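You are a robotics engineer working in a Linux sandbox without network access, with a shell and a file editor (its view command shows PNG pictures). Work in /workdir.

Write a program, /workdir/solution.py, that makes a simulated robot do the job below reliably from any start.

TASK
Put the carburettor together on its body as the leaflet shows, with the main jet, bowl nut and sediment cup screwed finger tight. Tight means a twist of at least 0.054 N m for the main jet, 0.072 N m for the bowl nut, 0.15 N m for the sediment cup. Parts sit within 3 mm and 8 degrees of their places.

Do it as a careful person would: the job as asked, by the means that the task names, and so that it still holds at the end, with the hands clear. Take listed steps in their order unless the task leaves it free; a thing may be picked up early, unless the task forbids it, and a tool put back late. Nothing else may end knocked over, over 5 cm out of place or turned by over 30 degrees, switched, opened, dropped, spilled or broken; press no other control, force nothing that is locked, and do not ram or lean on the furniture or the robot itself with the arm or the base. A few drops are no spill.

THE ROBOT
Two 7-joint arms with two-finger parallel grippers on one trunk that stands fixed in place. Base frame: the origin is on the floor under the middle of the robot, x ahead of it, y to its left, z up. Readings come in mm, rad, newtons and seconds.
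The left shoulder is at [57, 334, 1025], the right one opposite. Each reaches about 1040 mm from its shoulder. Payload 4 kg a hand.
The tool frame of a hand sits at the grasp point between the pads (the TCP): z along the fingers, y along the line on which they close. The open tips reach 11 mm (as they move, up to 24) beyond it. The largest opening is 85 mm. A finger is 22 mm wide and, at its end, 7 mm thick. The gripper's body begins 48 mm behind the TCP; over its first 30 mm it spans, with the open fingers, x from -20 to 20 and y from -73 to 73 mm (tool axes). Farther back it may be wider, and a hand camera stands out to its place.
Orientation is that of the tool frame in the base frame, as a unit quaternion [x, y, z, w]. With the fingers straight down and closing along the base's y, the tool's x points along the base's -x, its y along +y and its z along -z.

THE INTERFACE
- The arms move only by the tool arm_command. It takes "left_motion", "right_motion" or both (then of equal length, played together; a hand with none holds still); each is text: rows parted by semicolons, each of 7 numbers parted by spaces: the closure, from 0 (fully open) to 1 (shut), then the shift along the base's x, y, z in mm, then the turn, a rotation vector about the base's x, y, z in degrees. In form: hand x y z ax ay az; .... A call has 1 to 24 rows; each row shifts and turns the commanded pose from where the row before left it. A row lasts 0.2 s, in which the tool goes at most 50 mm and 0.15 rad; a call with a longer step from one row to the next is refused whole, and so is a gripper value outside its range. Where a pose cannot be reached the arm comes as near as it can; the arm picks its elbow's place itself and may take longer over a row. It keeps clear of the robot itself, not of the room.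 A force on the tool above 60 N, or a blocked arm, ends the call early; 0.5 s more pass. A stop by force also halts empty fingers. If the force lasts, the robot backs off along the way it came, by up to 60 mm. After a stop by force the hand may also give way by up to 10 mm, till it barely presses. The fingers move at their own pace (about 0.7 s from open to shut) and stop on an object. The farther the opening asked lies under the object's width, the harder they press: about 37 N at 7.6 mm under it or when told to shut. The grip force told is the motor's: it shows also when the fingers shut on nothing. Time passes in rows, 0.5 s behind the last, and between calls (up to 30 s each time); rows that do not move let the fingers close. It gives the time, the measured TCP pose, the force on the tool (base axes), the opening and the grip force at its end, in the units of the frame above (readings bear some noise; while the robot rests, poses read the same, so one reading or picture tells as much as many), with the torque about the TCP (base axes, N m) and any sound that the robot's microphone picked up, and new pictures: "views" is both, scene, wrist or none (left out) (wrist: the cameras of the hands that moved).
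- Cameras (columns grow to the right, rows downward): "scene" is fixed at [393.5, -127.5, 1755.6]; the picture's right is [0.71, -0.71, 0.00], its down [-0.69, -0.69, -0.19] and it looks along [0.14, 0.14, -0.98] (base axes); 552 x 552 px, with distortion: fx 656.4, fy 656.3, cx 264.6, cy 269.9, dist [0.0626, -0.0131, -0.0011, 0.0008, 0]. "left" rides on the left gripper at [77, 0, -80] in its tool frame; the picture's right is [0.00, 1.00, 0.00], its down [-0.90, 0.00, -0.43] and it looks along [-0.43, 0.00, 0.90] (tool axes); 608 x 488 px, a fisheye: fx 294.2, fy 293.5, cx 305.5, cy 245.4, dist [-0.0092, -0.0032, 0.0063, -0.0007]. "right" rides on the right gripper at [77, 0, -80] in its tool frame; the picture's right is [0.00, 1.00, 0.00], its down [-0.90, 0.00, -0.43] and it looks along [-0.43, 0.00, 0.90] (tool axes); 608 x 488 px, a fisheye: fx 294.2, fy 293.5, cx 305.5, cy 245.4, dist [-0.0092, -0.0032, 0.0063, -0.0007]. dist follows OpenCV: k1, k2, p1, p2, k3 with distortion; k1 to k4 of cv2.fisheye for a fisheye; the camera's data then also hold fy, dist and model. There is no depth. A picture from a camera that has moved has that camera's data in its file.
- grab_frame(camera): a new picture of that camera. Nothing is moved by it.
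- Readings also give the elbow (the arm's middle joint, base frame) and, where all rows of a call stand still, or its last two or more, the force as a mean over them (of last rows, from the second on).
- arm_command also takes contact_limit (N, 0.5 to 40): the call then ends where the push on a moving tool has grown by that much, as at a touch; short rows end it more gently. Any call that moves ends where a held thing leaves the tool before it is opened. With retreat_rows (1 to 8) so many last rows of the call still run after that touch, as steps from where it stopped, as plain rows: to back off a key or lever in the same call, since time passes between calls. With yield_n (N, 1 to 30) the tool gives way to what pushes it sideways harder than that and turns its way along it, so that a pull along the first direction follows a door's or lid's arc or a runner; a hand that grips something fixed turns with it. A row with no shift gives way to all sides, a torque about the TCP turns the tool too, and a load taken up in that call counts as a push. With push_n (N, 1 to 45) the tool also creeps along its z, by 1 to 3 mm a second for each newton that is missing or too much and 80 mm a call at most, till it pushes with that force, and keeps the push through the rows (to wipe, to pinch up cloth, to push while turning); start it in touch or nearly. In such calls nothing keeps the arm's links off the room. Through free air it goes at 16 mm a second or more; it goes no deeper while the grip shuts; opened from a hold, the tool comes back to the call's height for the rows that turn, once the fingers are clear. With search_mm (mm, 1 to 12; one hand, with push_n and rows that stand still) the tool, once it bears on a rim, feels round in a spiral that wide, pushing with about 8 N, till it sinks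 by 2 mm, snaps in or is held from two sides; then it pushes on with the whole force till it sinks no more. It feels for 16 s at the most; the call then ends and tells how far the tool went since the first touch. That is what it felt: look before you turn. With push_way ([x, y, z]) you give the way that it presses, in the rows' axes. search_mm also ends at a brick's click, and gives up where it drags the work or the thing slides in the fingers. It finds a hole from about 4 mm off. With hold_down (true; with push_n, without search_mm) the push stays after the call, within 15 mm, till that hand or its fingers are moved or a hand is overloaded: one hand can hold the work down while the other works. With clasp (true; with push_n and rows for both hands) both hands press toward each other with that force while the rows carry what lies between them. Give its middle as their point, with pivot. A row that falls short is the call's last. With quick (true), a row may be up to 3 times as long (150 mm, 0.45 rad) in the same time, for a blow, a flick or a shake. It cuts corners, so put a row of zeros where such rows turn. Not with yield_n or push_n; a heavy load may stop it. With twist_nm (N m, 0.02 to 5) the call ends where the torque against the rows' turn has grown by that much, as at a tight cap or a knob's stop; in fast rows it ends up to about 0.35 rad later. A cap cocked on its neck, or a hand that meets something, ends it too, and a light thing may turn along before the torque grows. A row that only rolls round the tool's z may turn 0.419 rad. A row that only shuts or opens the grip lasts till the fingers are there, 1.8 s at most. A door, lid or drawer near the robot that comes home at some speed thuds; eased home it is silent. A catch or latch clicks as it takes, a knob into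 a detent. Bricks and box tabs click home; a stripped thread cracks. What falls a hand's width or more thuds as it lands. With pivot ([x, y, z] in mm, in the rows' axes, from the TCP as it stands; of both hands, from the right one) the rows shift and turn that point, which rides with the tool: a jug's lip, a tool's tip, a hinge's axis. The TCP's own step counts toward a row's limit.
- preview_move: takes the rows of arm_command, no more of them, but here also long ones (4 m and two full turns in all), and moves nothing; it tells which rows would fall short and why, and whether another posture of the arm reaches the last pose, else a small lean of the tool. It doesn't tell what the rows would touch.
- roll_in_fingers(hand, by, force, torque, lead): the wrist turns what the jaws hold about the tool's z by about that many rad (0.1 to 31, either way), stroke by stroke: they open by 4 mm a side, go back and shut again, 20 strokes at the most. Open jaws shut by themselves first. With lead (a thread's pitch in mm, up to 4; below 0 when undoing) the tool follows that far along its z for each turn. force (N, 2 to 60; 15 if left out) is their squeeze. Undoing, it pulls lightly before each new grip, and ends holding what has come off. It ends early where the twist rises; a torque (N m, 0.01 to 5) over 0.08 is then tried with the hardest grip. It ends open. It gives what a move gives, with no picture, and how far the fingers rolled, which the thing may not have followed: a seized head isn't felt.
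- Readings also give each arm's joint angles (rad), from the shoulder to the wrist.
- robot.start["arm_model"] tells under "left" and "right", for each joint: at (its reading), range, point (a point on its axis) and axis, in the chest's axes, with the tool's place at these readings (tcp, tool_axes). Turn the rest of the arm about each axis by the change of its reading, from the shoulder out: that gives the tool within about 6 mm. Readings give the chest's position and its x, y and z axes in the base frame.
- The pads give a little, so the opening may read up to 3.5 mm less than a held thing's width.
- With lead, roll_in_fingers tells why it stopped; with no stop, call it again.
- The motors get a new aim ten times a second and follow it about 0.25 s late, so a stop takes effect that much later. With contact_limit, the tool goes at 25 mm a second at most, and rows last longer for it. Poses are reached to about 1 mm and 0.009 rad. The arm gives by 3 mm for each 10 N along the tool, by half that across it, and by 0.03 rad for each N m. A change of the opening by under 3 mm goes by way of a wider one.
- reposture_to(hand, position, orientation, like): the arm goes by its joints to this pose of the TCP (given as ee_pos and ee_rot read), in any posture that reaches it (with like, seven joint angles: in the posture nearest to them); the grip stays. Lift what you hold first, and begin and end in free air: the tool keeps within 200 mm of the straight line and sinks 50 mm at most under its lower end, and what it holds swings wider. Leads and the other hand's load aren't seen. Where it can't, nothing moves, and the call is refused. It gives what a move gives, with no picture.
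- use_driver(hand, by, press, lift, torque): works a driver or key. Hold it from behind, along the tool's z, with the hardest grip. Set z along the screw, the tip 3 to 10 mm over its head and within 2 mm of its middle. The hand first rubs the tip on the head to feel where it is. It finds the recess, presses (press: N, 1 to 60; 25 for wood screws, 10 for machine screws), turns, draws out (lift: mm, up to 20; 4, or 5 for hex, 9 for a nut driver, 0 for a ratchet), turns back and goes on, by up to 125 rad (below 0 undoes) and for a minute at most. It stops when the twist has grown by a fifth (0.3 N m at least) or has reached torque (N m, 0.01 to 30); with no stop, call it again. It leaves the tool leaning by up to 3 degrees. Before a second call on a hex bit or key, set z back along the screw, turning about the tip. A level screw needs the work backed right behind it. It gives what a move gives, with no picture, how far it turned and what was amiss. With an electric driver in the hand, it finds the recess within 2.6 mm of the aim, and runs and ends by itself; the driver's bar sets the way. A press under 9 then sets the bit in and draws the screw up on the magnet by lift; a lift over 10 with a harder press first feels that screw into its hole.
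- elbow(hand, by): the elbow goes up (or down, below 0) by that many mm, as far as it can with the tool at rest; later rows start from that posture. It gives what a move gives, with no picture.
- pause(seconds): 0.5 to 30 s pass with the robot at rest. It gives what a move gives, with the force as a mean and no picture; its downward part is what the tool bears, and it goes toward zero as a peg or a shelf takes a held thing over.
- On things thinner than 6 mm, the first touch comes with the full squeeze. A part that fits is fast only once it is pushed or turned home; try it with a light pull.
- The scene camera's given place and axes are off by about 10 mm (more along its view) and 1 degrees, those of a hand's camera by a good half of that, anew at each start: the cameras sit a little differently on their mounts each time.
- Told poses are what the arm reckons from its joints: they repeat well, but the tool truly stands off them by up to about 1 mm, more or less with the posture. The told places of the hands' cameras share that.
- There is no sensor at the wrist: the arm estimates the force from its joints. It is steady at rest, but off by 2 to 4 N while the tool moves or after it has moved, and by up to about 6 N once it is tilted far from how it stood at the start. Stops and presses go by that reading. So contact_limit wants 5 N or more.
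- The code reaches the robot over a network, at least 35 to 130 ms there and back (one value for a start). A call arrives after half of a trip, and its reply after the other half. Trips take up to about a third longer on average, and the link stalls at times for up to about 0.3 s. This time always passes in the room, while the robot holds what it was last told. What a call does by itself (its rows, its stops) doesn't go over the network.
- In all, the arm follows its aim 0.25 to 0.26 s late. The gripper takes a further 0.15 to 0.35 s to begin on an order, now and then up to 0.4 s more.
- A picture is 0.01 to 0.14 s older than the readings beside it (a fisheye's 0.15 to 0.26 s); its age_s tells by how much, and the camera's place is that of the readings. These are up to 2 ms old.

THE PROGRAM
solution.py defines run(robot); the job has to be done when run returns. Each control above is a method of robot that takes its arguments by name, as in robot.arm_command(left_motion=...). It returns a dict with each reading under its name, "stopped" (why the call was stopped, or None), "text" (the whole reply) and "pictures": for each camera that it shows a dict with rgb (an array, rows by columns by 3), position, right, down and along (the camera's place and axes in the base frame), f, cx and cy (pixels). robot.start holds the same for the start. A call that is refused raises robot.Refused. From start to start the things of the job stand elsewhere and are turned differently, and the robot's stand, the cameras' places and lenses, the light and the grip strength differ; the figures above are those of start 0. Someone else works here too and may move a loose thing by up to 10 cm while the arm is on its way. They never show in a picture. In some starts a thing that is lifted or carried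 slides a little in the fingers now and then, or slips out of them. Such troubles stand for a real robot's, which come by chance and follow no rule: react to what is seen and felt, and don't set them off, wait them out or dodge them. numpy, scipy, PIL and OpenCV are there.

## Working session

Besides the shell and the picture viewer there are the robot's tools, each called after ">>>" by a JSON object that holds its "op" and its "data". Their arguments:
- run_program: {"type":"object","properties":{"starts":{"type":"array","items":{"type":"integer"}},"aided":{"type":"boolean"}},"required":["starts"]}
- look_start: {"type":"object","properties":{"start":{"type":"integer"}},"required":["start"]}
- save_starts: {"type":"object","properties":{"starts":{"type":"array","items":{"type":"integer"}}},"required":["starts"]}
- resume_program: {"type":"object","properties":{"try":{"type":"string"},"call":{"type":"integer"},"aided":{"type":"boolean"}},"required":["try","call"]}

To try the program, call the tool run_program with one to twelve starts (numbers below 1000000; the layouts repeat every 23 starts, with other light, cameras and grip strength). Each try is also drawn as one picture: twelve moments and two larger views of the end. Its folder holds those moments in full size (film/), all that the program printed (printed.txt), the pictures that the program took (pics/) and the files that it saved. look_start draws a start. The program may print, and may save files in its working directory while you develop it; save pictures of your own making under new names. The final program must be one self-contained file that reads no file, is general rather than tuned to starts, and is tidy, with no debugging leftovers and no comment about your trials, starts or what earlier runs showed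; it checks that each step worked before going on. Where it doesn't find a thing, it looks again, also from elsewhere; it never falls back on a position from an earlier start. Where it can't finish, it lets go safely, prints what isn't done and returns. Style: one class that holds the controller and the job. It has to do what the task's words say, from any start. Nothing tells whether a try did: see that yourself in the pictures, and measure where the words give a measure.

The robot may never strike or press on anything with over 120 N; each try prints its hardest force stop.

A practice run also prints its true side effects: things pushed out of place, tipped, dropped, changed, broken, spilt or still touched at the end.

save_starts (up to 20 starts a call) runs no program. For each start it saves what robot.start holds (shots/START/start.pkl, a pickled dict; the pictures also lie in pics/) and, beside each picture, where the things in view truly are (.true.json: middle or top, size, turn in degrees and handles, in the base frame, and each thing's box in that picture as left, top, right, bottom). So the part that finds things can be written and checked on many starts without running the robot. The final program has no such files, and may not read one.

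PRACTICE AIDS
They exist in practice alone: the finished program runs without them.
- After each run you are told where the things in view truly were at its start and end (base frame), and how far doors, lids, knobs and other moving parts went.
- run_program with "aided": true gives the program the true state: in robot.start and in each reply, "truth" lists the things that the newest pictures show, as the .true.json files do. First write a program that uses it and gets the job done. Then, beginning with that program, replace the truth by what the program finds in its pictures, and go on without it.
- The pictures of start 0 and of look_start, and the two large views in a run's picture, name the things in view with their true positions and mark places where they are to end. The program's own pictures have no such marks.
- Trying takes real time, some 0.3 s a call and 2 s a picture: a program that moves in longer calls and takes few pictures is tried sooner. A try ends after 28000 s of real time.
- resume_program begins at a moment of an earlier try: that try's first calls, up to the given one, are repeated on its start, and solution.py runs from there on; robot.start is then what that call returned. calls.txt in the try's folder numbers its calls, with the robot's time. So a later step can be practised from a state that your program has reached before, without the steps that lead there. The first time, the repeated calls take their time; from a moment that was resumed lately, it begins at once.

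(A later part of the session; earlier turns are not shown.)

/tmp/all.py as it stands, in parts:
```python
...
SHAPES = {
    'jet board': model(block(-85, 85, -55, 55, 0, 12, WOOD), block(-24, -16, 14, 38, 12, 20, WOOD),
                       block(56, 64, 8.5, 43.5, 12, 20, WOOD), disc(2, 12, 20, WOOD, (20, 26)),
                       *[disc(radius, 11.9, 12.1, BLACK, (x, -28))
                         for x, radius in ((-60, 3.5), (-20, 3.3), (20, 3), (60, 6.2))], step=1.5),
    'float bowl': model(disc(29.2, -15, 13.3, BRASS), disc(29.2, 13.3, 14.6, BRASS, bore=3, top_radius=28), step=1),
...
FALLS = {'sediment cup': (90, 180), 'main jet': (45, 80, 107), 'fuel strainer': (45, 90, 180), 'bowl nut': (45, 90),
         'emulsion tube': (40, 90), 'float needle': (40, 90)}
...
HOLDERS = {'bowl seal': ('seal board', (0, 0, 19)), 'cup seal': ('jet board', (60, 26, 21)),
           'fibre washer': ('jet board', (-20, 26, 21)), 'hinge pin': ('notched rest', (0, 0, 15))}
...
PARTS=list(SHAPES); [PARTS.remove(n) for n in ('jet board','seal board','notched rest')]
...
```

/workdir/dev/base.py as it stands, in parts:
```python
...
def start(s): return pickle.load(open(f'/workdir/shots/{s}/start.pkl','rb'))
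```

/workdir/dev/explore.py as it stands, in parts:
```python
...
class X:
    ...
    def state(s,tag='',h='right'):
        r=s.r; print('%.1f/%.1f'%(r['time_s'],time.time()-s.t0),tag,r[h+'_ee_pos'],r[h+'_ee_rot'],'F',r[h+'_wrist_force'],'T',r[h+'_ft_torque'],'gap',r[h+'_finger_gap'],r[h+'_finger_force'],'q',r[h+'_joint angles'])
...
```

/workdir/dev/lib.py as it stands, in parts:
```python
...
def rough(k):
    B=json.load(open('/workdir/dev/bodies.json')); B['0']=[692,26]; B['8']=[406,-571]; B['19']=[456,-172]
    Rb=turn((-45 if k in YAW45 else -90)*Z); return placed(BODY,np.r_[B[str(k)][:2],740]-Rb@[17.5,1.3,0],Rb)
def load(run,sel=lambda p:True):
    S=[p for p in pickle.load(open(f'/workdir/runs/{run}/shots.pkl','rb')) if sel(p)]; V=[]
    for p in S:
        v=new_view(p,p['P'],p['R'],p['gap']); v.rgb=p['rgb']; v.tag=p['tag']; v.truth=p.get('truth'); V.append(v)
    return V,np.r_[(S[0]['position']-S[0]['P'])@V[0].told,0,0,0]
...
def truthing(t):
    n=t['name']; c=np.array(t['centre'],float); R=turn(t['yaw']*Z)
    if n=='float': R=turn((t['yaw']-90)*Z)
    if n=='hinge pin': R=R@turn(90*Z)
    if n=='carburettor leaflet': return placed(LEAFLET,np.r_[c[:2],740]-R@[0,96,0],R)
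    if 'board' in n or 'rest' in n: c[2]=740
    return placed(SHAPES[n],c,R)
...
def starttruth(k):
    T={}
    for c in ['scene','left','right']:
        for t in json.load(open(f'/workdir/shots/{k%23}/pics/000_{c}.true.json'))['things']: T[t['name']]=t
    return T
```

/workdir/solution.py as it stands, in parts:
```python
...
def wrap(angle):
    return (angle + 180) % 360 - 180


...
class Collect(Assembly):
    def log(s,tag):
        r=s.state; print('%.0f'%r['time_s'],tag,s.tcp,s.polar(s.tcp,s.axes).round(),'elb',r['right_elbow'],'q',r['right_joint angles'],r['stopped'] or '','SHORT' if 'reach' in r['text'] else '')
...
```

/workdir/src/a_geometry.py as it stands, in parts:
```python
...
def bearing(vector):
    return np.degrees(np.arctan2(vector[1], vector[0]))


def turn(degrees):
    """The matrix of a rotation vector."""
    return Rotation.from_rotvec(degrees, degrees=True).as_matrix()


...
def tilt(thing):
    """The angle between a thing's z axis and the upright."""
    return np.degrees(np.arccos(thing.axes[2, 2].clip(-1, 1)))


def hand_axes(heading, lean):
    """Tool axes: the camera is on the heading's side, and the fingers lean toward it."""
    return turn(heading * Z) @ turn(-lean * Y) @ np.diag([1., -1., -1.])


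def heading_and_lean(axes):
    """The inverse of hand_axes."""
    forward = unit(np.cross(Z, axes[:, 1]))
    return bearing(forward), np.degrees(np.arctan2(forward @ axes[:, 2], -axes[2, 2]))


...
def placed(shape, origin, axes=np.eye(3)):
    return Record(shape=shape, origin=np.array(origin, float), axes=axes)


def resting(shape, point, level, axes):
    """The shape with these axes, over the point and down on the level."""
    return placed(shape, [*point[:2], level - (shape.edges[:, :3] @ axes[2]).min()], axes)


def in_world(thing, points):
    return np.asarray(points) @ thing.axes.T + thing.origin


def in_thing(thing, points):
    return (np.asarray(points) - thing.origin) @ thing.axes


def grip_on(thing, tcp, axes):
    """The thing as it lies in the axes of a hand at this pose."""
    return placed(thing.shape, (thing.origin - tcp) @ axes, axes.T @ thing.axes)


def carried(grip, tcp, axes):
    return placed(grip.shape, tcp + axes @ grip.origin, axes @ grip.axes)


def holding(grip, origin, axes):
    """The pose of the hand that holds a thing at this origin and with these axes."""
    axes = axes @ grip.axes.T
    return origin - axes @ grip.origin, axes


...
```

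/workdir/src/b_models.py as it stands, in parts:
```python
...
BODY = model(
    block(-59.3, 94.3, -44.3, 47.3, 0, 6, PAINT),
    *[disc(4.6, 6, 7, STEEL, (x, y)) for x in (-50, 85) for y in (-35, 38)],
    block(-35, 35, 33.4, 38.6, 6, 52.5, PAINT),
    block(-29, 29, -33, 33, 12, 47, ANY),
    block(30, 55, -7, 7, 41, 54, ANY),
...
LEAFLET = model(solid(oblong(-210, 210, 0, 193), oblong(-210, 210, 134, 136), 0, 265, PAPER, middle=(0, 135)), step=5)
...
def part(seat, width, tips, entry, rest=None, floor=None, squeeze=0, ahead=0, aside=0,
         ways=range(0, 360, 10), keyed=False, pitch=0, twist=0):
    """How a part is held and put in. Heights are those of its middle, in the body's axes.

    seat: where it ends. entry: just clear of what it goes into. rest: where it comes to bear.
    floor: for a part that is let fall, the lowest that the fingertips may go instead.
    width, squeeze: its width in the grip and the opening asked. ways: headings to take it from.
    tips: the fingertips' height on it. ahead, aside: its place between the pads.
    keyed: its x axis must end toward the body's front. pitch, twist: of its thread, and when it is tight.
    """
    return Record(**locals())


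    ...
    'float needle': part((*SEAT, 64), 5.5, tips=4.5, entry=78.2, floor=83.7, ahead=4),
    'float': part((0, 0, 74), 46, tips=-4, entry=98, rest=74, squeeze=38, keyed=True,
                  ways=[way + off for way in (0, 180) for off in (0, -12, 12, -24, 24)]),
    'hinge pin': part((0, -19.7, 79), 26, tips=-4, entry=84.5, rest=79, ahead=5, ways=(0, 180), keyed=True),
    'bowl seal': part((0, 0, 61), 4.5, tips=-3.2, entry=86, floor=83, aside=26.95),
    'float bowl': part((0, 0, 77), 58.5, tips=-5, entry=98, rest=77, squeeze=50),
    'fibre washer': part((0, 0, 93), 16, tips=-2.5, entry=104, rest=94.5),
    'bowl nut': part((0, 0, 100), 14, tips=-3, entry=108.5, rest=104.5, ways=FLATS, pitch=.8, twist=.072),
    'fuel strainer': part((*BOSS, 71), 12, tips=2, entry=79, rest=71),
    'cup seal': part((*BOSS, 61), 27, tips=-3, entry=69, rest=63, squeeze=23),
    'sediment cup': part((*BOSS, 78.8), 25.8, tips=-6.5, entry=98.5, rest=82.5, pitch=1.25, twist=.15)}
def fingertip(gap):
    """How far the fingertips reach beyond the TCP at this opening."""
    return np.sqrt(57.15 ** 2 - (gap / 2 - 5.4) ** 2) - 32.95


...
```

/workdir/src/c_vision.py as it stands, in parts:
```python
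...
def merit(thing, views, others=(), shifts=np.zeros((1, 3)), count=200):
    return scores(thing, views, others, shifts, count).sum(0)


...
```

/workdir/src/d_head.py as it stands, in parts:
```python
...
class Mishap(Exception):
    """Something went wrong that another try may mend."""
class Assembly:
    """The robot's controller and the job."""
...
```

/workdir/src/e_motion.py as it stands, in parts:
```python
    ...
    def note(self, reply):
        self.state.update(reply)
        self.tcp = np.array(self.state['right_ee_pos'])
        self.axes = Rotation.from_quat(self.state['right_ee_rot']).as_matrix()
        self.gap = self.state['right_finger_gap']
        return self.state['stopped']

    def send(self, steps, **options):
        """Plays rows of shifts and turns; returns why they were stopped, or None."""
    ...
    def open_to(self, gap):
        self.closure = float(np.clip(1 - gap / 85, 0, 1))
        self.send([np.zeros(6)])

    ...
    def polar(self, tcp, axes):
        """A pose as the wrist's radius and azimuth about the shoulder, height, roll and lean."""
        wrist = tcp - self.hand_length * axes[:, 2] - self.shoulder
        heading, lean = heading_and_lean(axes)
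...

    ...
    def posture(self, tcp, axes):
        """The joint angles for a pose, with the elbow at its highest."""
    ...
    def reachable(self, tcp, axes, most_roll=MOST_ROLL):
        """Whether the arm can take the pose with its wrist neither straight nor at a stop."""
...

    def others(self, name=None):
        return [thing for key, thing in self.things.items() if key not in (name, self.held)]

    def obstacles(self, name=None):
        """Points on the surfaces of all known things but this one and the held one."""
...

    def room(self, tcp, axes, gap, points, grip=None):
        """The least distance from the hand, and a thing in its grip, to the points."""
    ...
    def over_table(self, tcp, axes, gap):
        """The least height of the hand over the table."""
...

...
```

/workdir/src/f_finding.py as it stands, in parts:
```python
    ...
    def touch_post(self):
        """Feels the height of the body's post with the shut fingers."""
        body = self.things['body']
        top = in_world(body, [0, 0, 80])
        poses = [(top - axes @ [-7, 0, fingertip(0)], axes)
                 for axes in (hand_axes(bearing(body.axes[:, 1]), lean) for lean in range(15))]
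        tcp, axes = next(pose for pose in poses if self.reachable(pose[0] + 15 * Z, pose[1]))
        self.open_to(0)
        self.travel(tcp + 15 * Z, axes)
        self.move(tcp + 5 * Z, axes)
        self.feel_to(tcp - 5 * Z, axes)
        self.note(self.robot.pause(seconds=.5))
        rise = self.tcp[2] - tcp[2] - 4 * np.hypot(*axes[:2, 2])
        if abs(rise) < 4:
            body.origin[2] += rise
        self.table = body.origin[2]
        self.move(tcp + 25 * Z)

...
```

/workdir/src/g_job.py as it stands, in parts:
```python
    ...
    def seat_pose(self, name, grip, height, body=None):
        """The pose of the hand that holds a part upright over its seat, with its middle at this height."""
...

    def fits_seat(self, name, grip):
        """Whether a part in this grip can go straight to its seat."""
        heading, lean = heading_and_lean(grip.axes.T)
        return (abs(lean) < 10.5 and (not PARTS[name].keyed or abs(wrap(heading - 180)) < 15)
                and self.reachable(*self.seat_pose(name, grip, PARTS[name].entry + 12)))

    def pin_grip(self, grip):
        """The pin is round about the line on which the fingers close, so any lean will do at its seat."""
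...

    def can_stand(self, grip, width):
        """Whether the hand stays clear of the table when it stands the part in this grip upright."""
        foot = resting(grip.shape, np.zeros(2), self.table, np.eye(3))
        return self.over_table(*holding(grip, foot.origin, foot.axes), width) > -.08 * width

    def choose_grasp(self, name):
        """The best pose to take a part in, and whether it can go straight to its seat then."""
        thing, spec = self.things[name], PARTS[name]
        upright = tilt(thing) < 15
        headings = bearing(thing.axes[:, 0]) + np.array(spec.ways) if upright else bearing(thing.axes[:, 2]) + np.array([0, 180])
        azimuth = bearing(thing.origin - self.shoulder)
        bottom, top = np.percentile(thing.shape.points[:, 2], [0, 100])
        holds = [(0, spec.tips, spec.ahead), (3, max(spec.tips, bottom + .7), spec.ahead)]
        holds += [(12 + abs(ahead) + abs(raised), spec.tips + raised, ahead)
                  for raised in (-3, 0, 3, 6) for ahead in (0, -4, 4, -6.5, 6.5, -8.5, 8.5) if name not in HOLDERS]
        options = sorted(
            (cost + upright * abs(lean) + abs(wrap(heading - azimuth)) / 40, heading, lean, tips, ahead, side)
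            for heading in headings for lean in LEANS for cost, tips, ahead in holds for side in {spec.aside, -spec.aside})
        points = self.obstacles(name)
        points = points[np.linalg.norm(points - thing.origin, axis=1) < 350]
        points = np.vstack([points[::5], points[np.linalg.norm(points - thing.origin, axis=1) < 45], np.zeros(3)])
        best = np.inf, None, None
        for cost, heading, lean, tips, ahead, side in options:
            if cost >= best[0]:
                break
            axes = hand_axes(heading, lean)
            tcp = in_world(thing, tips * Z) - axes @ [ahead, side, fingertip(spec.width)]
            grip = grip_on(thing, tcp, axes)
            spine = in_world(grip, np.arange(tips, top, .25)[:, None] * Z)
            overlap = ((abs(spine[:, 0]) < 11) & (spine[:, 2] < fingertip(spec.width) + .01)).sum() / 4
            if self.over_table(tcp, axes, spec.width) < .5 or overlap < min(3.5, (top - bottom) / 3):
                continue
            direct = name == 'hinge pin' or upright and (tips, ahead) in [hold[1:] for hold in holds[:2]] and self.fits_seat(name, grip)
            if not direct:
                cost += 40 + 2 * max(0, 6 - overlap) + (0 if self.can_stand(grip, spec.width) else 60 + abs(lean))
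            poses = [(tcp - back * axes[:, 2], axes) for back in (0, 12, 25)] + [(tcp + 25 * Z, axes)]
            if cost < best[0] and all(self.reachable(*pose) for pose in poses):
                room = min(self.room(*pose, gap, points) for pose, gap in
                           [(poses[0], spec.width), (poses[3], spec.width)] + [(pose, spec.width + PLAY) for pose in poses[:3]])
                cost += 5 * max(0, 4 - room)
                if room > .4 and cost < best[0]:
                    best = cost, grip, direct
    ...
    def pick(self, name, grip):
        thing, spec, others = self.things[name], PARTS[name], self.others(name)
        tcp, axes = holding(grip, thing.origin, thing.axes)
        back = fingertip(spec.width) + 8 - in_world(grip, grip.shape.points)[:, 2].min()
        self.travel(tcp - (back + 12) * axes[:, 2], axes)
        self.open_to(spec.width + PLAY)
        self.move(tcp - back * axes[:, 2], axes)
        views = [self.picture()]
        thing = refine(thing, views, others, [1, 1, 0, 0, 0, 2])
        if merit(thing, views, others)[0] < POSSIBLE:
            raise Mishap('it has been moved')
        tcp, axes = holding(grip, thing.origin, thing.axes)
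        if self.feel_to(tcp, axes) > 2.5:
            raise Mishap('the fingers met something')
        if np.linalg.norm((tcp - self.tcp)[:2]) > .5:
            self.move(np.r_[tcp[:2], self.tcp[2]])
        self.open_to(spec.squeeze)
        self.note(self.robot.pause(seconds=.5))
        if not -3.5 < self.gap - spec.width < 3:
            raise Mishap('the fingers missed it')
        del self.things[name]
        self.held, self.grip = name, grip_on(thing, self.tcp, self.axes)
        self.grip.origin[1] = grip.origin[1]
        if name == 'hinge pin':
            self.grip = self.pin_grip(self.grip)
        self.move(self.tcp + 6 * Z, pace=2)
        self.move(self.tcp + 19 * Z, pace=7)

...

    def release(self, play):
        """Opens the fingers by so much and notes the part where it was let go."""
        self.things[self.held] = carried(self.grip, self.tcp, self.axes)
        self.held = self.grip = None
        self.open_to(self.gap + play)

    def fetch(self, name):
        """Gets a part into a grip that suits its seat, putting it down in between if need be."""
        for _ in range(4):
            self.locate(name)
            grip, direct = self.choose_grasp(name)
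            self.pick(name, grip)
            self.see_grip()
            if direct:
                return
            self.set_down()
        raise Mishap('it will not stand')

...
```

```bash
cd /workdir; df -h . | tail -1; ls runs/028_start0/pics | head -12; ls runs/022_start18/pics | head -8; python3 - <<'E'
p='src/e_motion.py'; s=open(p).read()
s=s.replace('''                break
        return self.state['stopped']
''','''                break
        if self.held is not None and (self.gap < PARTS[self.held].width - 3.5 or 'left' in (self.state['stopped'] or '')):
            self.let_go()
            raise Mishap('it slipped out of the fingers')
        return self.state['stopped']

    def let_go(self):
        """Notes the held part as loose, where it is now."""
        self.things[self.held] = carried(self.grip, self.tcp, self.axes)
        self.held = self.grip = None
''')
open(p,'w').write(s)
p='src/g_job.py'; s=open(p).read()
a=s.index("    def release"); b=s.index("    def fetch")
s=s[:a]+'''    def release(self, play):
        self.let_go()
        self.open_to(self.gap + play)

'''+s[b:]
open(p,'w').write(s)
E
cd dev; cat > plan.py <<'E'
from lib import *
class Fake:
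    def __init__(s,k): s.start=pickle.load(open(f'/workdir/shots/{k}/start.pkl','rb'))
ODD={(0,'fuel strainer'):(90,90),(17,'fuel strainer'):(90,90),(9,'float needle'):(90,87),(21,'float needle'):(90,90),(9,'emulsion tube'):(39,52),(11,'emulsion tube'):(90,90),(15,'main jet'):(107,260),(16,'bowl nut'):(90,78)}
def setup(k):
    s=Assembly(Fake(k)); T=starttruth(k); s.things={'body':rough(k)}
    for n,t in T.items():
        if n=='carburettor leaflet': s.things['leaflet']=truthing(t)
        elif n in SHAPES:
            s.things[n]=truthing(t)
            if (k,n) in ODD: f,a=ODD[k,n]; s.things[n].axes=turn((t['yaw']+a)*Z)@turn(f*Y)
            if n in FALLS and (k,n) not in ODD or (k,n) in ODD and ODD[k,n][0]==90: s.things[n]=resting(SHAPES[n],t['centre'],t['foot_top_z'][0] if (k,n) not in ODD else 740,s.things[n].axes)
    for n,(h,p) in HOLDERS.items():
        if h in s.things: s.things[n]=placed(SHAPES[n],in_world(s.things[h],p),s.things[h].axes@turn(90*Z*(n=='hinge pin')))
    return s
if __name__=='__main__':
  for k in range(int(sys.argv[1]),23,2):
    s=setup(k); o=[]; t0=time.time()
    for n in PARTS:
        if n not in s.things: o.append('?'); continue
        try:
            g,d=s.choose_grasp(n); t=s.things[n]; P,R=holding(g,t.origin,t.axes); pl=s.polar(P,R)
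            o.append('%s%.0f/%.0f'%('' if d else 'R' if s.can_stand(g,PARTS[n].width) else 'L',pl[4],pl[3]))
        except Mishap: o.append('FAIL')
        s.things.pop(n)
    print('%2d'%k,' '.join('%9s'%x for x in o),'%.0fs'%(time.time()-t0))
E
export OMP_NUM_THREADS=1; (python3 plan.py 0 > /tmp/o0.txt 2>&1 &  python3 plan.py 1 > /tmp/o1.txt 2>&1; wait); cat /tmp/o0.txt /tmp/o1.txt | sort -n
```

```text
/dev/vda        252G  2.4G   79G   3% /
000_left.json
000_left.png
000_right.json
000_right.png
000_scene.json
000_scene.png
004_right.json
004_right.png
009_right.json
009_right.png
012_right.json
012_right.png
572_right.json
572_right.png
577_right.json
577_right.png
592_right.json
592_right.png
595_right.json
595_right.png
 0       2/2      2/16     0/-39   R25/-24      0/15      0/-5       2/5      2/-5       2/4     L0/14       4/3    R15/-3 5s
 1       0/5     0/-19      0/-1      FAIL       0/6     0/-42    R30/-3       0/8      0/21       4/3       4/5    R15/-5 15s
 2      2/-4      2/-7       0/1    R15/35      0/24     0/-31    R15/-2      2/-2     10/56       6/5       4/5      6/-2 9s
 3      0/-5     0/-51      0/-3   -4/-160      0/43       0/6    R15/-3       0/2      0/16      0/-2      0/-1      8/-2 4s
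 4    R-15/3      0/36       0/5     0/-83      0/57       0/2      0/-1      0/-1   R-15/16      0/-3       0/3       0/4 4s
 5      0/-3  R-15/159      0/-2      0/84      0/14     0/-74    R15/-3       0/8     0/-84       0/4      0/-4     R25/4 15s
 6     4/157      0/30       0/2     0/-13     0/-61     0/-70       0/4     0/-60     -2/23       0/5     0/-35      0/-2 18s
 7      0/11      0/58      0/-4   R-20/17   10/-132     0/-65      0/-5       0/2     0/-17      0/-3      0/-4      0/-2 11s
 8       0/0     R0/11      0/-4       2/1      0/68       0/4       0/5       0/5    -10/-9    0/-124      0/-0      0/-2 6s
 9  R30/-121     0/-24    L0/-89       2/4     0/-27     0/-50       0/2     0/-15      0/28      0/-5      0/-6      0/-1 16s
10      0/-3     0/-17     R20/3      0/-2     0/-19     0/-37    R30/-2      0/-1       8/8       0/2      0/-4      6/-3 15s
11    L0/-66      0/40      0/49    R-15/9      0/10     0/-21       0/4     0/-12     0/114      0/49       0/1       0/5 10s
12      0/-3      0/29      0/14    0/-116      0/16       0/5     R20/2       0/7     0/-14       8/0       0/5      0/-4 4s
13      8/44     0/-25      0/-4     0/-26      0/43      0/-3      0/-5      0/-1     0/-11      0/-5      0/-3       0/4 4s
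14       0/2       0/1       0/1      0/-1       0/1     6/-35      0/-2     0/-11     0/-24      2/-4      0/-4    R15/-5 5s
15      0/-2   L-20/65       0/2    0/-116     0/-72      0/57       0/4     2/-50      0/12     0/-21     2/-24       0/4 8s
16      0/-1      0/48       0/2     -6/61     -2/33     0/-27      0/-0      0/-5      FAIL      0/-1      0/-2      0/-6 11s
17       0/0      0/12       0/3    R2/-88       0/4       0/2     4/-34       0/1     0/-11    L0/-76      0/-2     R40/5 35s
18       0/2       0/2      0/-2     0/123      0/13     0/-16       0/4     0/-15      0/-2      0/-0      0/-5       0/3 9s
19       0/5     0/-28     0/108     0/-26     0/-15       0/6       0/2     0/-46      FAIL       0/9     0/-19      0/-2 14s
20      0/-2       0/8   R-20/-0    2/-149      0/37     0/-46      0/-2       0/1     0/-28       0/1      0/-4      0/-1 12s
21      -6/3       0/2    L-2/86      0/-3     0/-14     0/-68     0/-23      0/-2     0/-16    0/-150       0/0       0/5 10s
22       0/4      0/20       0/4     10/43      0/16     0/-54    R15/-2       0/1   R-6/150       0/3      0/-2       2/0 12s
```

```bash
cd /workdir/dev; cat > t4.py <<'E'
from plan import *
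for k,n in [(9,'float needle'),(16,'bowl nut'),(19,'bowl nut'),(1,'float'),(5,'main jet'),(6,'emulsion tube'),(22,'bowl nut')]:
    s=setup(k); t=s.things[n]; spec=PARTS[n]
    print(k,n,t.origin,in_thing(s.things['body'],t.origin),[(m,np.linalg.norm((in_world(o,o.shape.points)-t.origin)[:,:2],axis=1).min().round()) for m,o in s.things.items() if m!=n and np.linalg.norm((in_world(o,o.shape.points)-t.origin)[:,:2],axis=1).min()<60])
    if tilt(t)>15:
        for h,l,a in (180,60,-8.5),(180,60,-4),(0,-30,6.5):
            R=hand_axes(bearing(t.axes[:,2])+h,l); P=in_world(t,(spec.tips)*Z)-R@[a,0,fingertip(spec.width)]; g=grip_on(t,P,R)
            foot = resting(g.shape, np.zeros(2), 740, np.eye(3))
            print('   ',s.polar(P,R).round(),np.degrees(s.posture(P,R)).round(),s.over_table(P,R,spec.width).round(1),s.over_table(*holding(g, foot.origin, foot.axes),spec.width).round(1),heading_and_lean(g.axes.T),s.room(P,R,spec.width+11,s.obstacles(n)))
E
python3 t4.py | sed 's/np.float64//g'
```

```text
9 float needle [ 530.   -324.    742.69] [-80.5   22.3    2.69] [('body', (21.0)), ('leaflet', (51.0))]
    [ 542.   33.  762. -120.   60.] [  33.   67.    0.   84.   50.   77. -154.] 0.5 4.7 ((-180.0), (-29.999999999975188)) -4.0
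    [ 543.   33.  758. -120.   60.] [  33.   67.    0.   83.   50.   77. -154.] -3.4 7.0 ((-180.0), (-29.999999999975188)) -4.0
    [492.  20. 767.  73. -30.] [20. 50.  0. 97. 39. 50. 43.] 0.4 -0.7 ((-1.2457705870349086e-30), (59.99999999997519)) 4.308200019568709
16 bowl nut [ 519. -548.  747.] [93.5 64.3  7. ] [('body', (17.0)), ('leaflet', (29.0))]
    [ 789.  -23.  766. -176.   60.] [ -23.   97.    0.    0.    6.  142. -173.] 4.8 -7.2 ((-180.0), (-29.999999999975184)) -4.0
    [ 791.  -23.  763. -176.   60.] [ -23.   98.    0.    0.    6.  142. -173.] 0.9 -5.0 ((-180.0), (-29.999999999975184)) -4.0
    [665. -24. 771.   5. -30.] [-24.  67.   0.  51.   2.  92.   4.] 4.7 -12.7 ((-2.595814449414628e-31), (59.99999999997519)) -4.0
19 bowl nut [ 426.  -122.   745.5] [-32.5 -28.7   5.5] [('body', (2.0)), ('notched rest', (54.0))]
1 float [678. 240. 748.] [-244.48  193.28    8.  ] []
5 main jet [596. 214. 754.] [-234.23  110.55   14.  ] [('leaflet', (53.0))]
6 emulsion tube [ 460.  -152.   749.8] [-2.65 53.72  9.8 ] [('body', (6.0)), ('leaflet', (27.0))]
22 bowl nut [507.  280.  745.5] [-342.77  100.29    5.5 ] [('leaflet', (35.0))]
```

```bash
cd /workdir; python3 - <<'E'
p='src/b_models.py'; s=open(p).read()
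s=s.replace("ways=range(0, 360, 10), keyed=False, pitch=0, twist=0):","ways=range(0, 360, 10), leeway=3, keyed=False, pitch=0, twist=0):")
s=s.replace("    keyed: its x axis","    leeway: how much more than it must the hand may lean as it puts the part in.\n    keyed: its x axis")
s=s.replace("squeeze=38, keyed=True,\n                  ways=[way + off for way in (0, 180) for off in (0, -12, 12, -24, 24)])","squeeze=38, leeway=10, keyed=True,\n                  ways=[way + off for way in (0, 180) for off in range(-44, 45, 11)])")
s=s.replace("aside=26.95)","aside=26.95, leeway=20)").replace("squeeze=50)","squeeze=50, leeway=10)").replace("rest=94.5)","rest=94.5, leeway=20)").replace("rest=71)","rest=71, leeway=8)").replace("squeeze=23)","squeeze=23, leeway=20)")
open(p,'w').write(s)
p='src/e_motion.py'; s=open(p).read()
s=s.replace('''    def others(self''','''    def least_lean(self, point):
        """The least lean with which the fingertips reach a point in the body's axes."""
        body = self.things['body']
        attitudes = [hand_axes(bearing(body.axes[:, 1]), lean) for lean in range(15)]
        return np.argmax([self.reachable(in_world(body, point) - fingertip(0) * axes[:, 2], axes) for axes in attitudes])

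    def others(self''')
open(p,'w').write(s)
p='src/f_finding.py'; s=open(p).read()
a=s.index("        top = in_world(body, [0, 0, 80])"); b=s.index("        self.open_to(0)")
s=s[:a]+'''        axes = hand_axes(bearing(body.axes[:, 1]), self.least_lean([0, 4, 100]))
        tcp = in_world(body, [0, -5, 80]) - axes @ [-9, 0, fingertip(0)]
'''+s[b:]
s=s.replace("rise = self.tcp[2] - tcp[2] - 4 * np.hypot(*axes[:2, 2])","rise = self.tcp[2] - tcp[2]")
open(p,'w').write(s)
p='src/g_job.py'; s=open(p).read()
a=s.index("    def fits_seat"); b=s.index("    def can_stand")
s=s[:a]+'''    def seat_lean(self, name):
        spec = PARTS[name]
        return self.least_lean([spec.seat[0], spec.seat[1] - spec.ahead, spec.entry + spec.tips + 12])

    def fits_seat(self, name, grip, most_lean):
        """Whether a part in this grip can go straight to its seat."""
        heading, lean = heading_and_lean(grip.axes.T)
        return (abs(lean) < most_lean + .5 and (not PARTS[name].keyed or abs(wrap(heading - 180)) < 25)
                and self.reachable(*self.seat_pose(name, grip, PARTS[name].entry + 10)))

'''+s[b:]
s=s.replace("> -.08 * width","> -.5 - .08 * width")
a=s.index("        upright = tilt(thing) < 15"); b=s.index("        points = self.obstacles(name)")
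s=s[:a]+'''        upright = tilt(thing) < 15
        headings = bearing(thing.axes[:, 0 if upright else 2]) + np.array(spec.ways if upright else (0, 180))
        azimuth, most_lean = bearing(thing.origin - self.shoulder), self.seat_lean(name) + spec.leeway
        bottom, top = np.percentile(thing.shape.points[:, 2], [0, 100])
        holds = [(0, spec.tips, spec.ahead), (3, max(spec.tips, bottom + .8), spec.ahead)]
        holds += [(8 + abs(ahead) + abs(raised), spec.tips + raised, ahead)
                  for raised in (-6, -3, 0, 3, 6) for ahead in (0, -4, 4, -8, 8) if name not in HOLDERS]
        options = sorted(
            (cost + upright * abs(lean) + abs(wrap(heading - azimuth)) / 40, heading, lean, tips, ahead, side)
            for heading in headings for lean in LEANS for cost, tips, ahead in holds for side in {spec.aside, -spec.aside})
'''+s[b:]
s=s.replace('''            grip = grip_on(thing, tcp, axes)
            spine''','''            if abs(lean) > 15:
                tcp += max(0, .7 - self.over_table(tcp, axes, spec.width)) / axes[2, 0] * axes[:, 0]
            grip = grip_on(thing, tcp, axes)
            spine''')
s=s.replace("self.fits_seat(name, grip)\n            if not","self.fits_seat(name, grip, most_lean)\n            if not")
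s=s.replace("            self.grip = self.pin_grip(self.grip)","            self.grip.axes = hand_axes(180, self.seat_lean(name)).T")
open(p,'w').write(s)
E
cd dev; export OMP_NUM_THREADS=1; (python3 plan.py 0 > /tmp/o0.txt 2>&1 &  python3 plan.py 1 > /tmp/o1.txt 2>&1; wait); cat /tmp/o0.txt /tmp/o1.txt | sort -n
cat > harness.py <<'E'

import sys, pickle, time, traceback, re
np.set_printoptions(precision=2, suppress=True, linewidth=200)
def snap(t): return (t.origin.copy(), t.axes.copy())
class Proxy:
    def __init__(s, robot, job): s.r=robot; s.job=job; s.start=robot.start; s.Refused=robot.Refused; s.n=0
    def __getattr__(s, name):
        def call(**kw):
            j=s.job
            if j.meta and 'things' not in j.meta[-1]: j.flush()
            r=getattr(s.r,name)(**kw); s.n+=1
            for t in r.get('truth') or []: j.T[t['name']]=t
            if name!='grab_frame':
                rows=kw.get('right_motion','').count(';')+1; tx=r['text']
                extra=' | '.join(l for l in tx.split('\n') if not l.startswith(('left_','right_','chest','time_s','stopped: None')) and l.strip())
                R=Rotation.from_quat(r['right_ee_rot']).as_matrix()
                print('   #%d %.0f'%(s.n,r['time_s']),name[:5],rows,'cl' if 'contact_limit' in kw else '',np.array(r['right_ee_pos']),np.round(heading_and_lean(R),1),'F',np.array(r['right_wrist_force']),'Tz',r['right_ft_torque'][2],'g',r['right_finger_gap'],r['right_finger_force'],extra[:170])
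            else:
                p=dict(r['pictures']['right']); p.pop('rgb'); j.meta.append(dict(p,n=s.n,P=j.tcp,R=j.axes,gap=j.gap,stack='/'.join(f.name for f in traceback.extract_stack()[-7:-3] if f.name not in('w','<listcomp>')),part=j.part,truth=dict(j.T)))
            return r
        return call
class Dev(Assembly):
    def flush(s):
        s.meta[-1].update(things={k:snap(t) for k,t in s.things.items()},held=s.held,grip=s.grip and snap(s.grip),mount=s.mount); pickle.dump(s.meta,open('meta.pkl','wb'))
    def vs(s,name,t):
        T=s.T.get(name)
        return '%s at %s tilt %.0f'%(name,t.origin,tilt(t))+(' | err %s true tilt %s'%((t.origin-T['centre']).round(1),T['tilt']) if T else '')
    def report(s,name,worth,thing,seat,views):
        print('SEAT %s %.2f'%(name,worth),in_thing(s.things['body'],thing.origin)-PARTS[name].seat,'tilt %.1f'%tilt(thing),'| true',name in s.T and (in_thing(s.things['body'],np.array(s.T[name]['centre'],float))-PARTS[name].seat,s.T[name]['tilt']))
    def checkpoint(s,name):
        pickle.dump(dict(n=s.robot.n,name=name,things={k:snap(t) for k,t in s.things.items()},v={k:v for k,v in vars(s).items() if k not in('things','robot','views','meta','grip','held')}),open('ck_%s.pkl'%name.replace(' ','_'),'wb'))
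        print('CHECKPOINT',name,s.robot.n,'cpu %.0f real %.0f'%(time.process_time(),time.time()-s.t0))
    def step(s,name):
        if s.skip and name!=s.skip: return
        s.skip=None
        if s.stop==name: raise SystemExit
        s.part=name; s.checkpoint(name); Assembly.step(s,name)
def trace(name,show):
    f=getattr(Assembly,name,None)
    if not f: return
    def w(s,*a,**k):
        print('>',name,*[x for x in a if isinstance(x,str)]) if show is None else 0
        r=f(s,*a,**k)
        if show: print('=',name,show(s,a,r))
        return r
    setattr(Dev,name,w)
for n in 'locate','pick','set_down','insert','screw','recover','seated','touch_post','look_over': trace(n,None)
trace('fit',lambda s,a,r:'%.2f '%r[0]+s.vs(a[0],r[1]))
trace('twist',lambda s,a,r:'%s %.3f'%(a[0],r))
trace('survey',lambda s,a,r:'%s %s table %.2f missing %s'%(s.things['body'].origin,s.mount,s.table,[n for n in SHAPES if n not in s.things]))
trace('choose_grasp',lambda s,a,r:'%s direct %s %s %s'%(a[0],r[1],r[0].origin,np.round(heading_and_lean(r[0].axes.T))))
trace('see_grip',lambda s,a,r:'%s %s merit %.2f '%(s.grip.origin,np.round(s.grip.axes[:,2]*57.3,1)[:2],merit(carried(s.grip,s.tcp,s.axes),[r],s.others())[0])+s.vs(s.held,carried(s.grip,s.tcp,s.axes)))
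def run(robot):
    out=sys.stdout; sys.stdout=open('log.txt','w',buffering=1)
    s=Dev.__new__(Dev); s.meta=[]; s.T={}; s.part=None; s.skip=None
    try:
        if RESUME:
            c=pickle.load(open(RESUME,'rb')); vars(s).update(c['v']); s.robot=Proxy(robot,s); s.robot.n=c['n']; s.held=s.grip=None; s.views=[]
            sh={**SHAPES,'body':BODY,'leaflet':LEAFLET}; s.things={k:placed(sh[k],*v) for k,v in c['things'].items()}
            s.skip=c['name']; s.park_left_hand=s.find_body=s.survey=lambda:None
        else: s.__init__(Proxy(robot,s))
        s.stop=STOP; s.t0=time.time(); s.run()
    except SystemExit: pass
    except Exception: traceback.print_exc(file=sys.stdout); print('CRASH',traceback.format_exc()[-300:],file=out)
    if s.meta and 'things' not in s.meta[-1]: s.flush()
    print('END cpu %.0f real %.0f'%(time.process_time(),time.time()-s.t0))
E
sed -i "s/if k not in('things','robot','views','meta','grip','held')/if k not in('things','robot','views','meta','grip','held','park_left_hand','find_body','survey')/" harness.py
cat > ../build.sh <<'E'
#!/bin/bash
# build.sh [resume-run part-name] ; STOP=part ; FINAL=1
cd /workdir; cat src/[a-g]_*.py > solution.py
[ -n "$FINAL" ] && exit
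R=None; [ -n "$1" ] && R="'/workdir/runs/$1/ck_${2// /_}.pkl'" && grep "CHECKPOINT $2 [0-9]" runs/$1/log.txt
echo "RESUME=$R; STOP='$STOP'" >> solution.py; cat dev/harness.py >> solution.py; [ -n "$EXTRA" ] && cat $EXTRA >> solution.py; python3 -m py_compile solution.py
E
chmod +x ../build.sh; cd ..; ./build.sh
```

```text
 0       2/2      2/16     0/-39   R25/-26      0/15      0/-5       2/5      2/-5       2/4     L0/14       4/3    R15/-3 6s
 1       0/5     0/-19      0/-1    R30/49       0/6     0/-42    R30/-3       0/8      0/21       4/3       4/5    R15/-5 17s
 2      2/-4      2/-7       0/1    R15/13      0/24     0/-31    R15/-2      2/-2    R10/56       6/5       4/5      6/-2 10s
 3      0/-5     0/-51      0/-3    0/-151      0/43       0/6    R15/-3       0/2      0/16      0/-2      0/-1     R8/-2 6s
 4    R-15/3      0/36       0/5     0/-84      0/57       0/2      0/-1      0/-1   R-20/15      0/-3       0/3       0/4 4s
 5      0/-3  R-15/159      0/-2      0/74      0/14     0/-74    R15/-3       0/8     0/-84       0/4      0/-4     R25/4 15s
 6    R0/156      0/30       0/2      0/-3     0/-61     0/-70       0/4     0/-60     -2/23       0/5     0/-35      0/-2 41s
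 7      0/11      0/58      0/-4    R-20/5   10/-132     0/-65      0/-5       0/2     0/-17      0/-3      0/-4      0/-2 12s
 8       0/0     R0/11      0/-4       2/2      0/68       0/4       0/5       0/5   R-10/-9    0/-124      0/-0      0/-2 7s
 9  R30/-121     0/-24   R-20/79       2/5     0/-27     0/-50       0/2     0/-15      0/28      0/-5      0/-6      0/-1 17s
10      0/-3     0/-17     R20/3      0/-2     0/-19     0/-37    R30/-2      0/-1      R8/8       0/2      0/-4     R6/-3 17s
11    L0/-66      0/40      0/49    R-15/3      0/10     0/-21       0/4     0/-12     0/114      0/49       0/1       0/5 11s
12      0/-3      0/29      0/14    0/-106      0/16       0/5     R20/2       0/7     0/-14       8/0       0/5      0/-4 5s
13      2/52     0/-25      0/-4     0/-16      0/43      0/-3      0/-5      0/-1     0/-11      0/-5      0/-3       0/4 4s
14       0/2       0/1       0/1      0/-1       0/1     6/-35      0/-2     0/-11     0/-24      0/-3      0/-4    R15/-5 5s
15      0/-2   L-20/65       0/2    0/-106     0/-72      0/57       0/4     2/-50      0/12     0/-21     2/-24       0/4 10s
16      0/-1      0/48       0/2     -6/52     -2/33     0/-27      0/-0      0/-5      FAIL      0/-1      0/-2      0/-6 11s
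17       0/0      0/12       0/3    R0/-85       0/4       0/2     4/-34       0/1     0/-11    L0/-76      0/-2     R40/5 40s
18       0/2       0/2      0/-2     0/113      0/13     0/-16       0/4     0/-15      0/-2      0/-0      0/-5       0/3 10s
19       0/5     0/-28     0/108     0/-25     0/-15       0/6       0/2     0/-46      FAIL       0/9     0/-19      0/-2 16s
20      0/-2       0/8   R-20/-0    2/-150      0/37     0/-46      0/-2       0/1     0/-28       0/1      0/-4      0/-1 12s
21     R-6/3       0/2   R-20/66      0/-4     0/-14     0/-68     0/-23      0/-2     0/-16    0/-150       0/0       0/5 12s
22       0/4      0/20       0/4      8/32      0/16     0/-54    R15/-2       0/1   R-6/150       0/3      0/-2       2/0 12s
```

>>> {"op": "run_program", "data": {"starts": [18,13], "aided": true}}

```text
start 18: the program ran to its end; ended at 679 s after 402 calls; force stops 0; side effects: float carb bowl is still touched; picture: runs/029_start18/film.png
truly, at the start (base frame, mm): emulsion tube middle [425.0, -86.0, 750.0], turned 176.0 degrees; float needle middle [362.0, -418.0, 750.0], turned -148.0 degrees; float middle [371.0, -473.0, 748.0], turned 20.0 degrees; hinge pin middle [386.0, -357.0, 755.0], turned -82.0 degrees; bowl seal middle [386.0, -603.0, 759.0], turned -59.0 degrees; float bowl middle [530.0, -653.0, 755.0], turned -161.0 degrees; fibre washer middle [490.0, -183.0, 761.0], turned -86.0 degrees; fuel strainer middle [364.0, -168.0, 751.0], turned 28.0 degrees; cup seal middle [496.0, -262.0, 761.0], turned -86.0 degrees; main jet middle [476.0, -74.0, 754.0], turned 4.0 degrees; bowl nut middle [336.0, -263.0, 745.0], turned -138.0 degrees; sediment cup middle [556.0, -745.0, 756.0], turned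 43.0 degrees; seal board middle [386.0, -603.0, 749.0], turned -59.0 degrees; notched rest middle [385.0, -357.0, 747.0], turned -82.0 degrees; jet board middle [465.0, -205.0, 750.0], turned -86.0 degrees; carburettor leaflet middle [690.0, -409.0, 873.0], turned -90.0 degrees
truly, at the end (base frame, mm): float needle middle [489.0, -405.0, 804.0], turned -123.0 degrees; float middle [506.0, -405.0, 814.0], turned -89.0 degrees; bowl seal middle [505.0, -405.0, 801.0], turned -1.0 degrees; float bowl middle [504.0, -405.0, 872.0], turned -97.0 degrees; fibre washer middle [490.0, -183.0, 761.0], turned -86.0 degrees; fuel strainer middle [364.0, -168.0, 751.0], turned 28.0 degrees; cup seal middle [496.0, -262.0, 761.0], turned -86.0 degrees; main jet middle [505.0, -405.0, 829.0], turned -29.0 degrees; bowl nut middle [336.0, -263.0, 745.0], turned -138.0 degrees; sediment cup middle [556.0, -745.0, 756.0], turned 43.0 degrees; carburettor leaflet middle [690.0, -409.0, 873.0], turned -90.0 degrees; notched rest middle [385.0, -357.0, 747.0], turned -82.0 degrees; jet board middle [465.0, -205.0, 750.0], turned -86.0 degrees; seal board middle [386.0, -603.0, 749.0], turned -59.0 degrees
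truly, parts that move: light switch rocker turns from -7 (shut) to 7 (open) degrees: 7 at the start, 7 to 7 on the way, 7 at the end
CRASH s,*a,**k)
  File "solution.py", line 1206, in recover
    self.set_down()
    ~~~~~~~~~~~~~^^
  File "solution.py", line 1274, in w
    r=f(s,*a,**k)
  File "solution.py", line 1095, in set_down
    raise Mishap('there is no place to put it down')
<run_path>.Mishap: there is no place to put it down

start 13: the program ran to its end; ended at 406 s after 173 calls; force stops 0; side effects: none; picture: runs/029_start13/film.png
truly, at the start (base frame, mm): emulsion tube middle [696.0, -124.0, 750.0], turned 49.0 degrees; float needle middle [747.0, -186.0, 750.0], turned -122.0 degrees; float middle [570.0, 86.0, 748.0], turned -89.0 degrees; hinge pin middle [564.0, -90.0, 755.0], turned -22.0 degrees; bowl seal middle [783.0, -270.0, 759.0], turned -40.0 degrees; float bowl middle [617.0, -150.0, 755.0], turned 63.0 degrees; fibre washer middle [461.0, 77.0, 761.0], turned -46.0 degrees; fuel strainer middle [329.0, 95.0, 751.0], turned -37.0 degrees; cup seal middle [517.0, 19.0, 761.0], turned -46.0 degrees; main jet middle [384.0, 149.0, 754.0], turned -119.0 degrees; bowl nut middle [590.0, -25.0, 745.0], turned 49.0 degrees; sediment cup middle [760.0, -375.0, 756.0], turned 120.0 degrees; jet board middle [456.0, 45.0, 750.0], turned -46.0 degrees; notched rest middle [564.0, -90.0, 747.0], turned -22.0 degrees
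truly, at the end (base frame, mm): float needle middle [747.0, -186.0, 750.0], turned -122.0 degrees; float middle [570.0, 86.0, 748.0], turned -89.0 degrees; hinge pin middle [564.0, -90.0, 755.0], turned -22.0 degrees; bowl seal middle [783.0, -270.0, 759.0], turned -40.0 degrees; float bowl middle [617.0, -150.0, 755.0], turned 63.0 degrees; fibre washer middle [461.0, 77.0, 761.0], turned -46.0 degrees; fuel strainer middle [329.0, 95.0, 751.0], turned -37.0 degrees; cup seal middle [517.0, 19.0, 761.0], turned -46.0 degrees; main jet middle [679.0, -35.0, 829.0], turned -104.0 degrees; bowl nut middle [590.0, -25.0, 745.0], turned 49.0 degrees; sediment cup middle [760.0, -375.0, 756.0], turned 120.0 degrees; carburettor leaflet middle [822.0, 87.0, 873.0], turned -42.0 degrees; seal board middle [783.0, -270.0, 749.0], turned -40.0 degrees; door lever middle [357.0, 585.0, 1021.0], turned to -0.0 degrees (shut 0.0, open 40.0); notched rest middle [564.0, -90.0, 747.0], turned -22.0 degrees; jet board middle [456.0, 45.0, 750.0], turned -46.0 degrees
truly, parts that move: door lever turns from 0 (shut) to 40 (open) degrees: -0 at the start, -0 to -0 on the way, -0 at the end
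CRASH solution.py", line 1268, in step
    s.part=name; s.checkpoint(name); Assembly.step(s,name)
                                     ~~~~~~~~~~~~~^^^^^^^^
  File "solution.py", line 1218, in step
    raise Mishap(f'the {name} could not be put in')
<run_path>.Mishap: the float needle could not be put in
```

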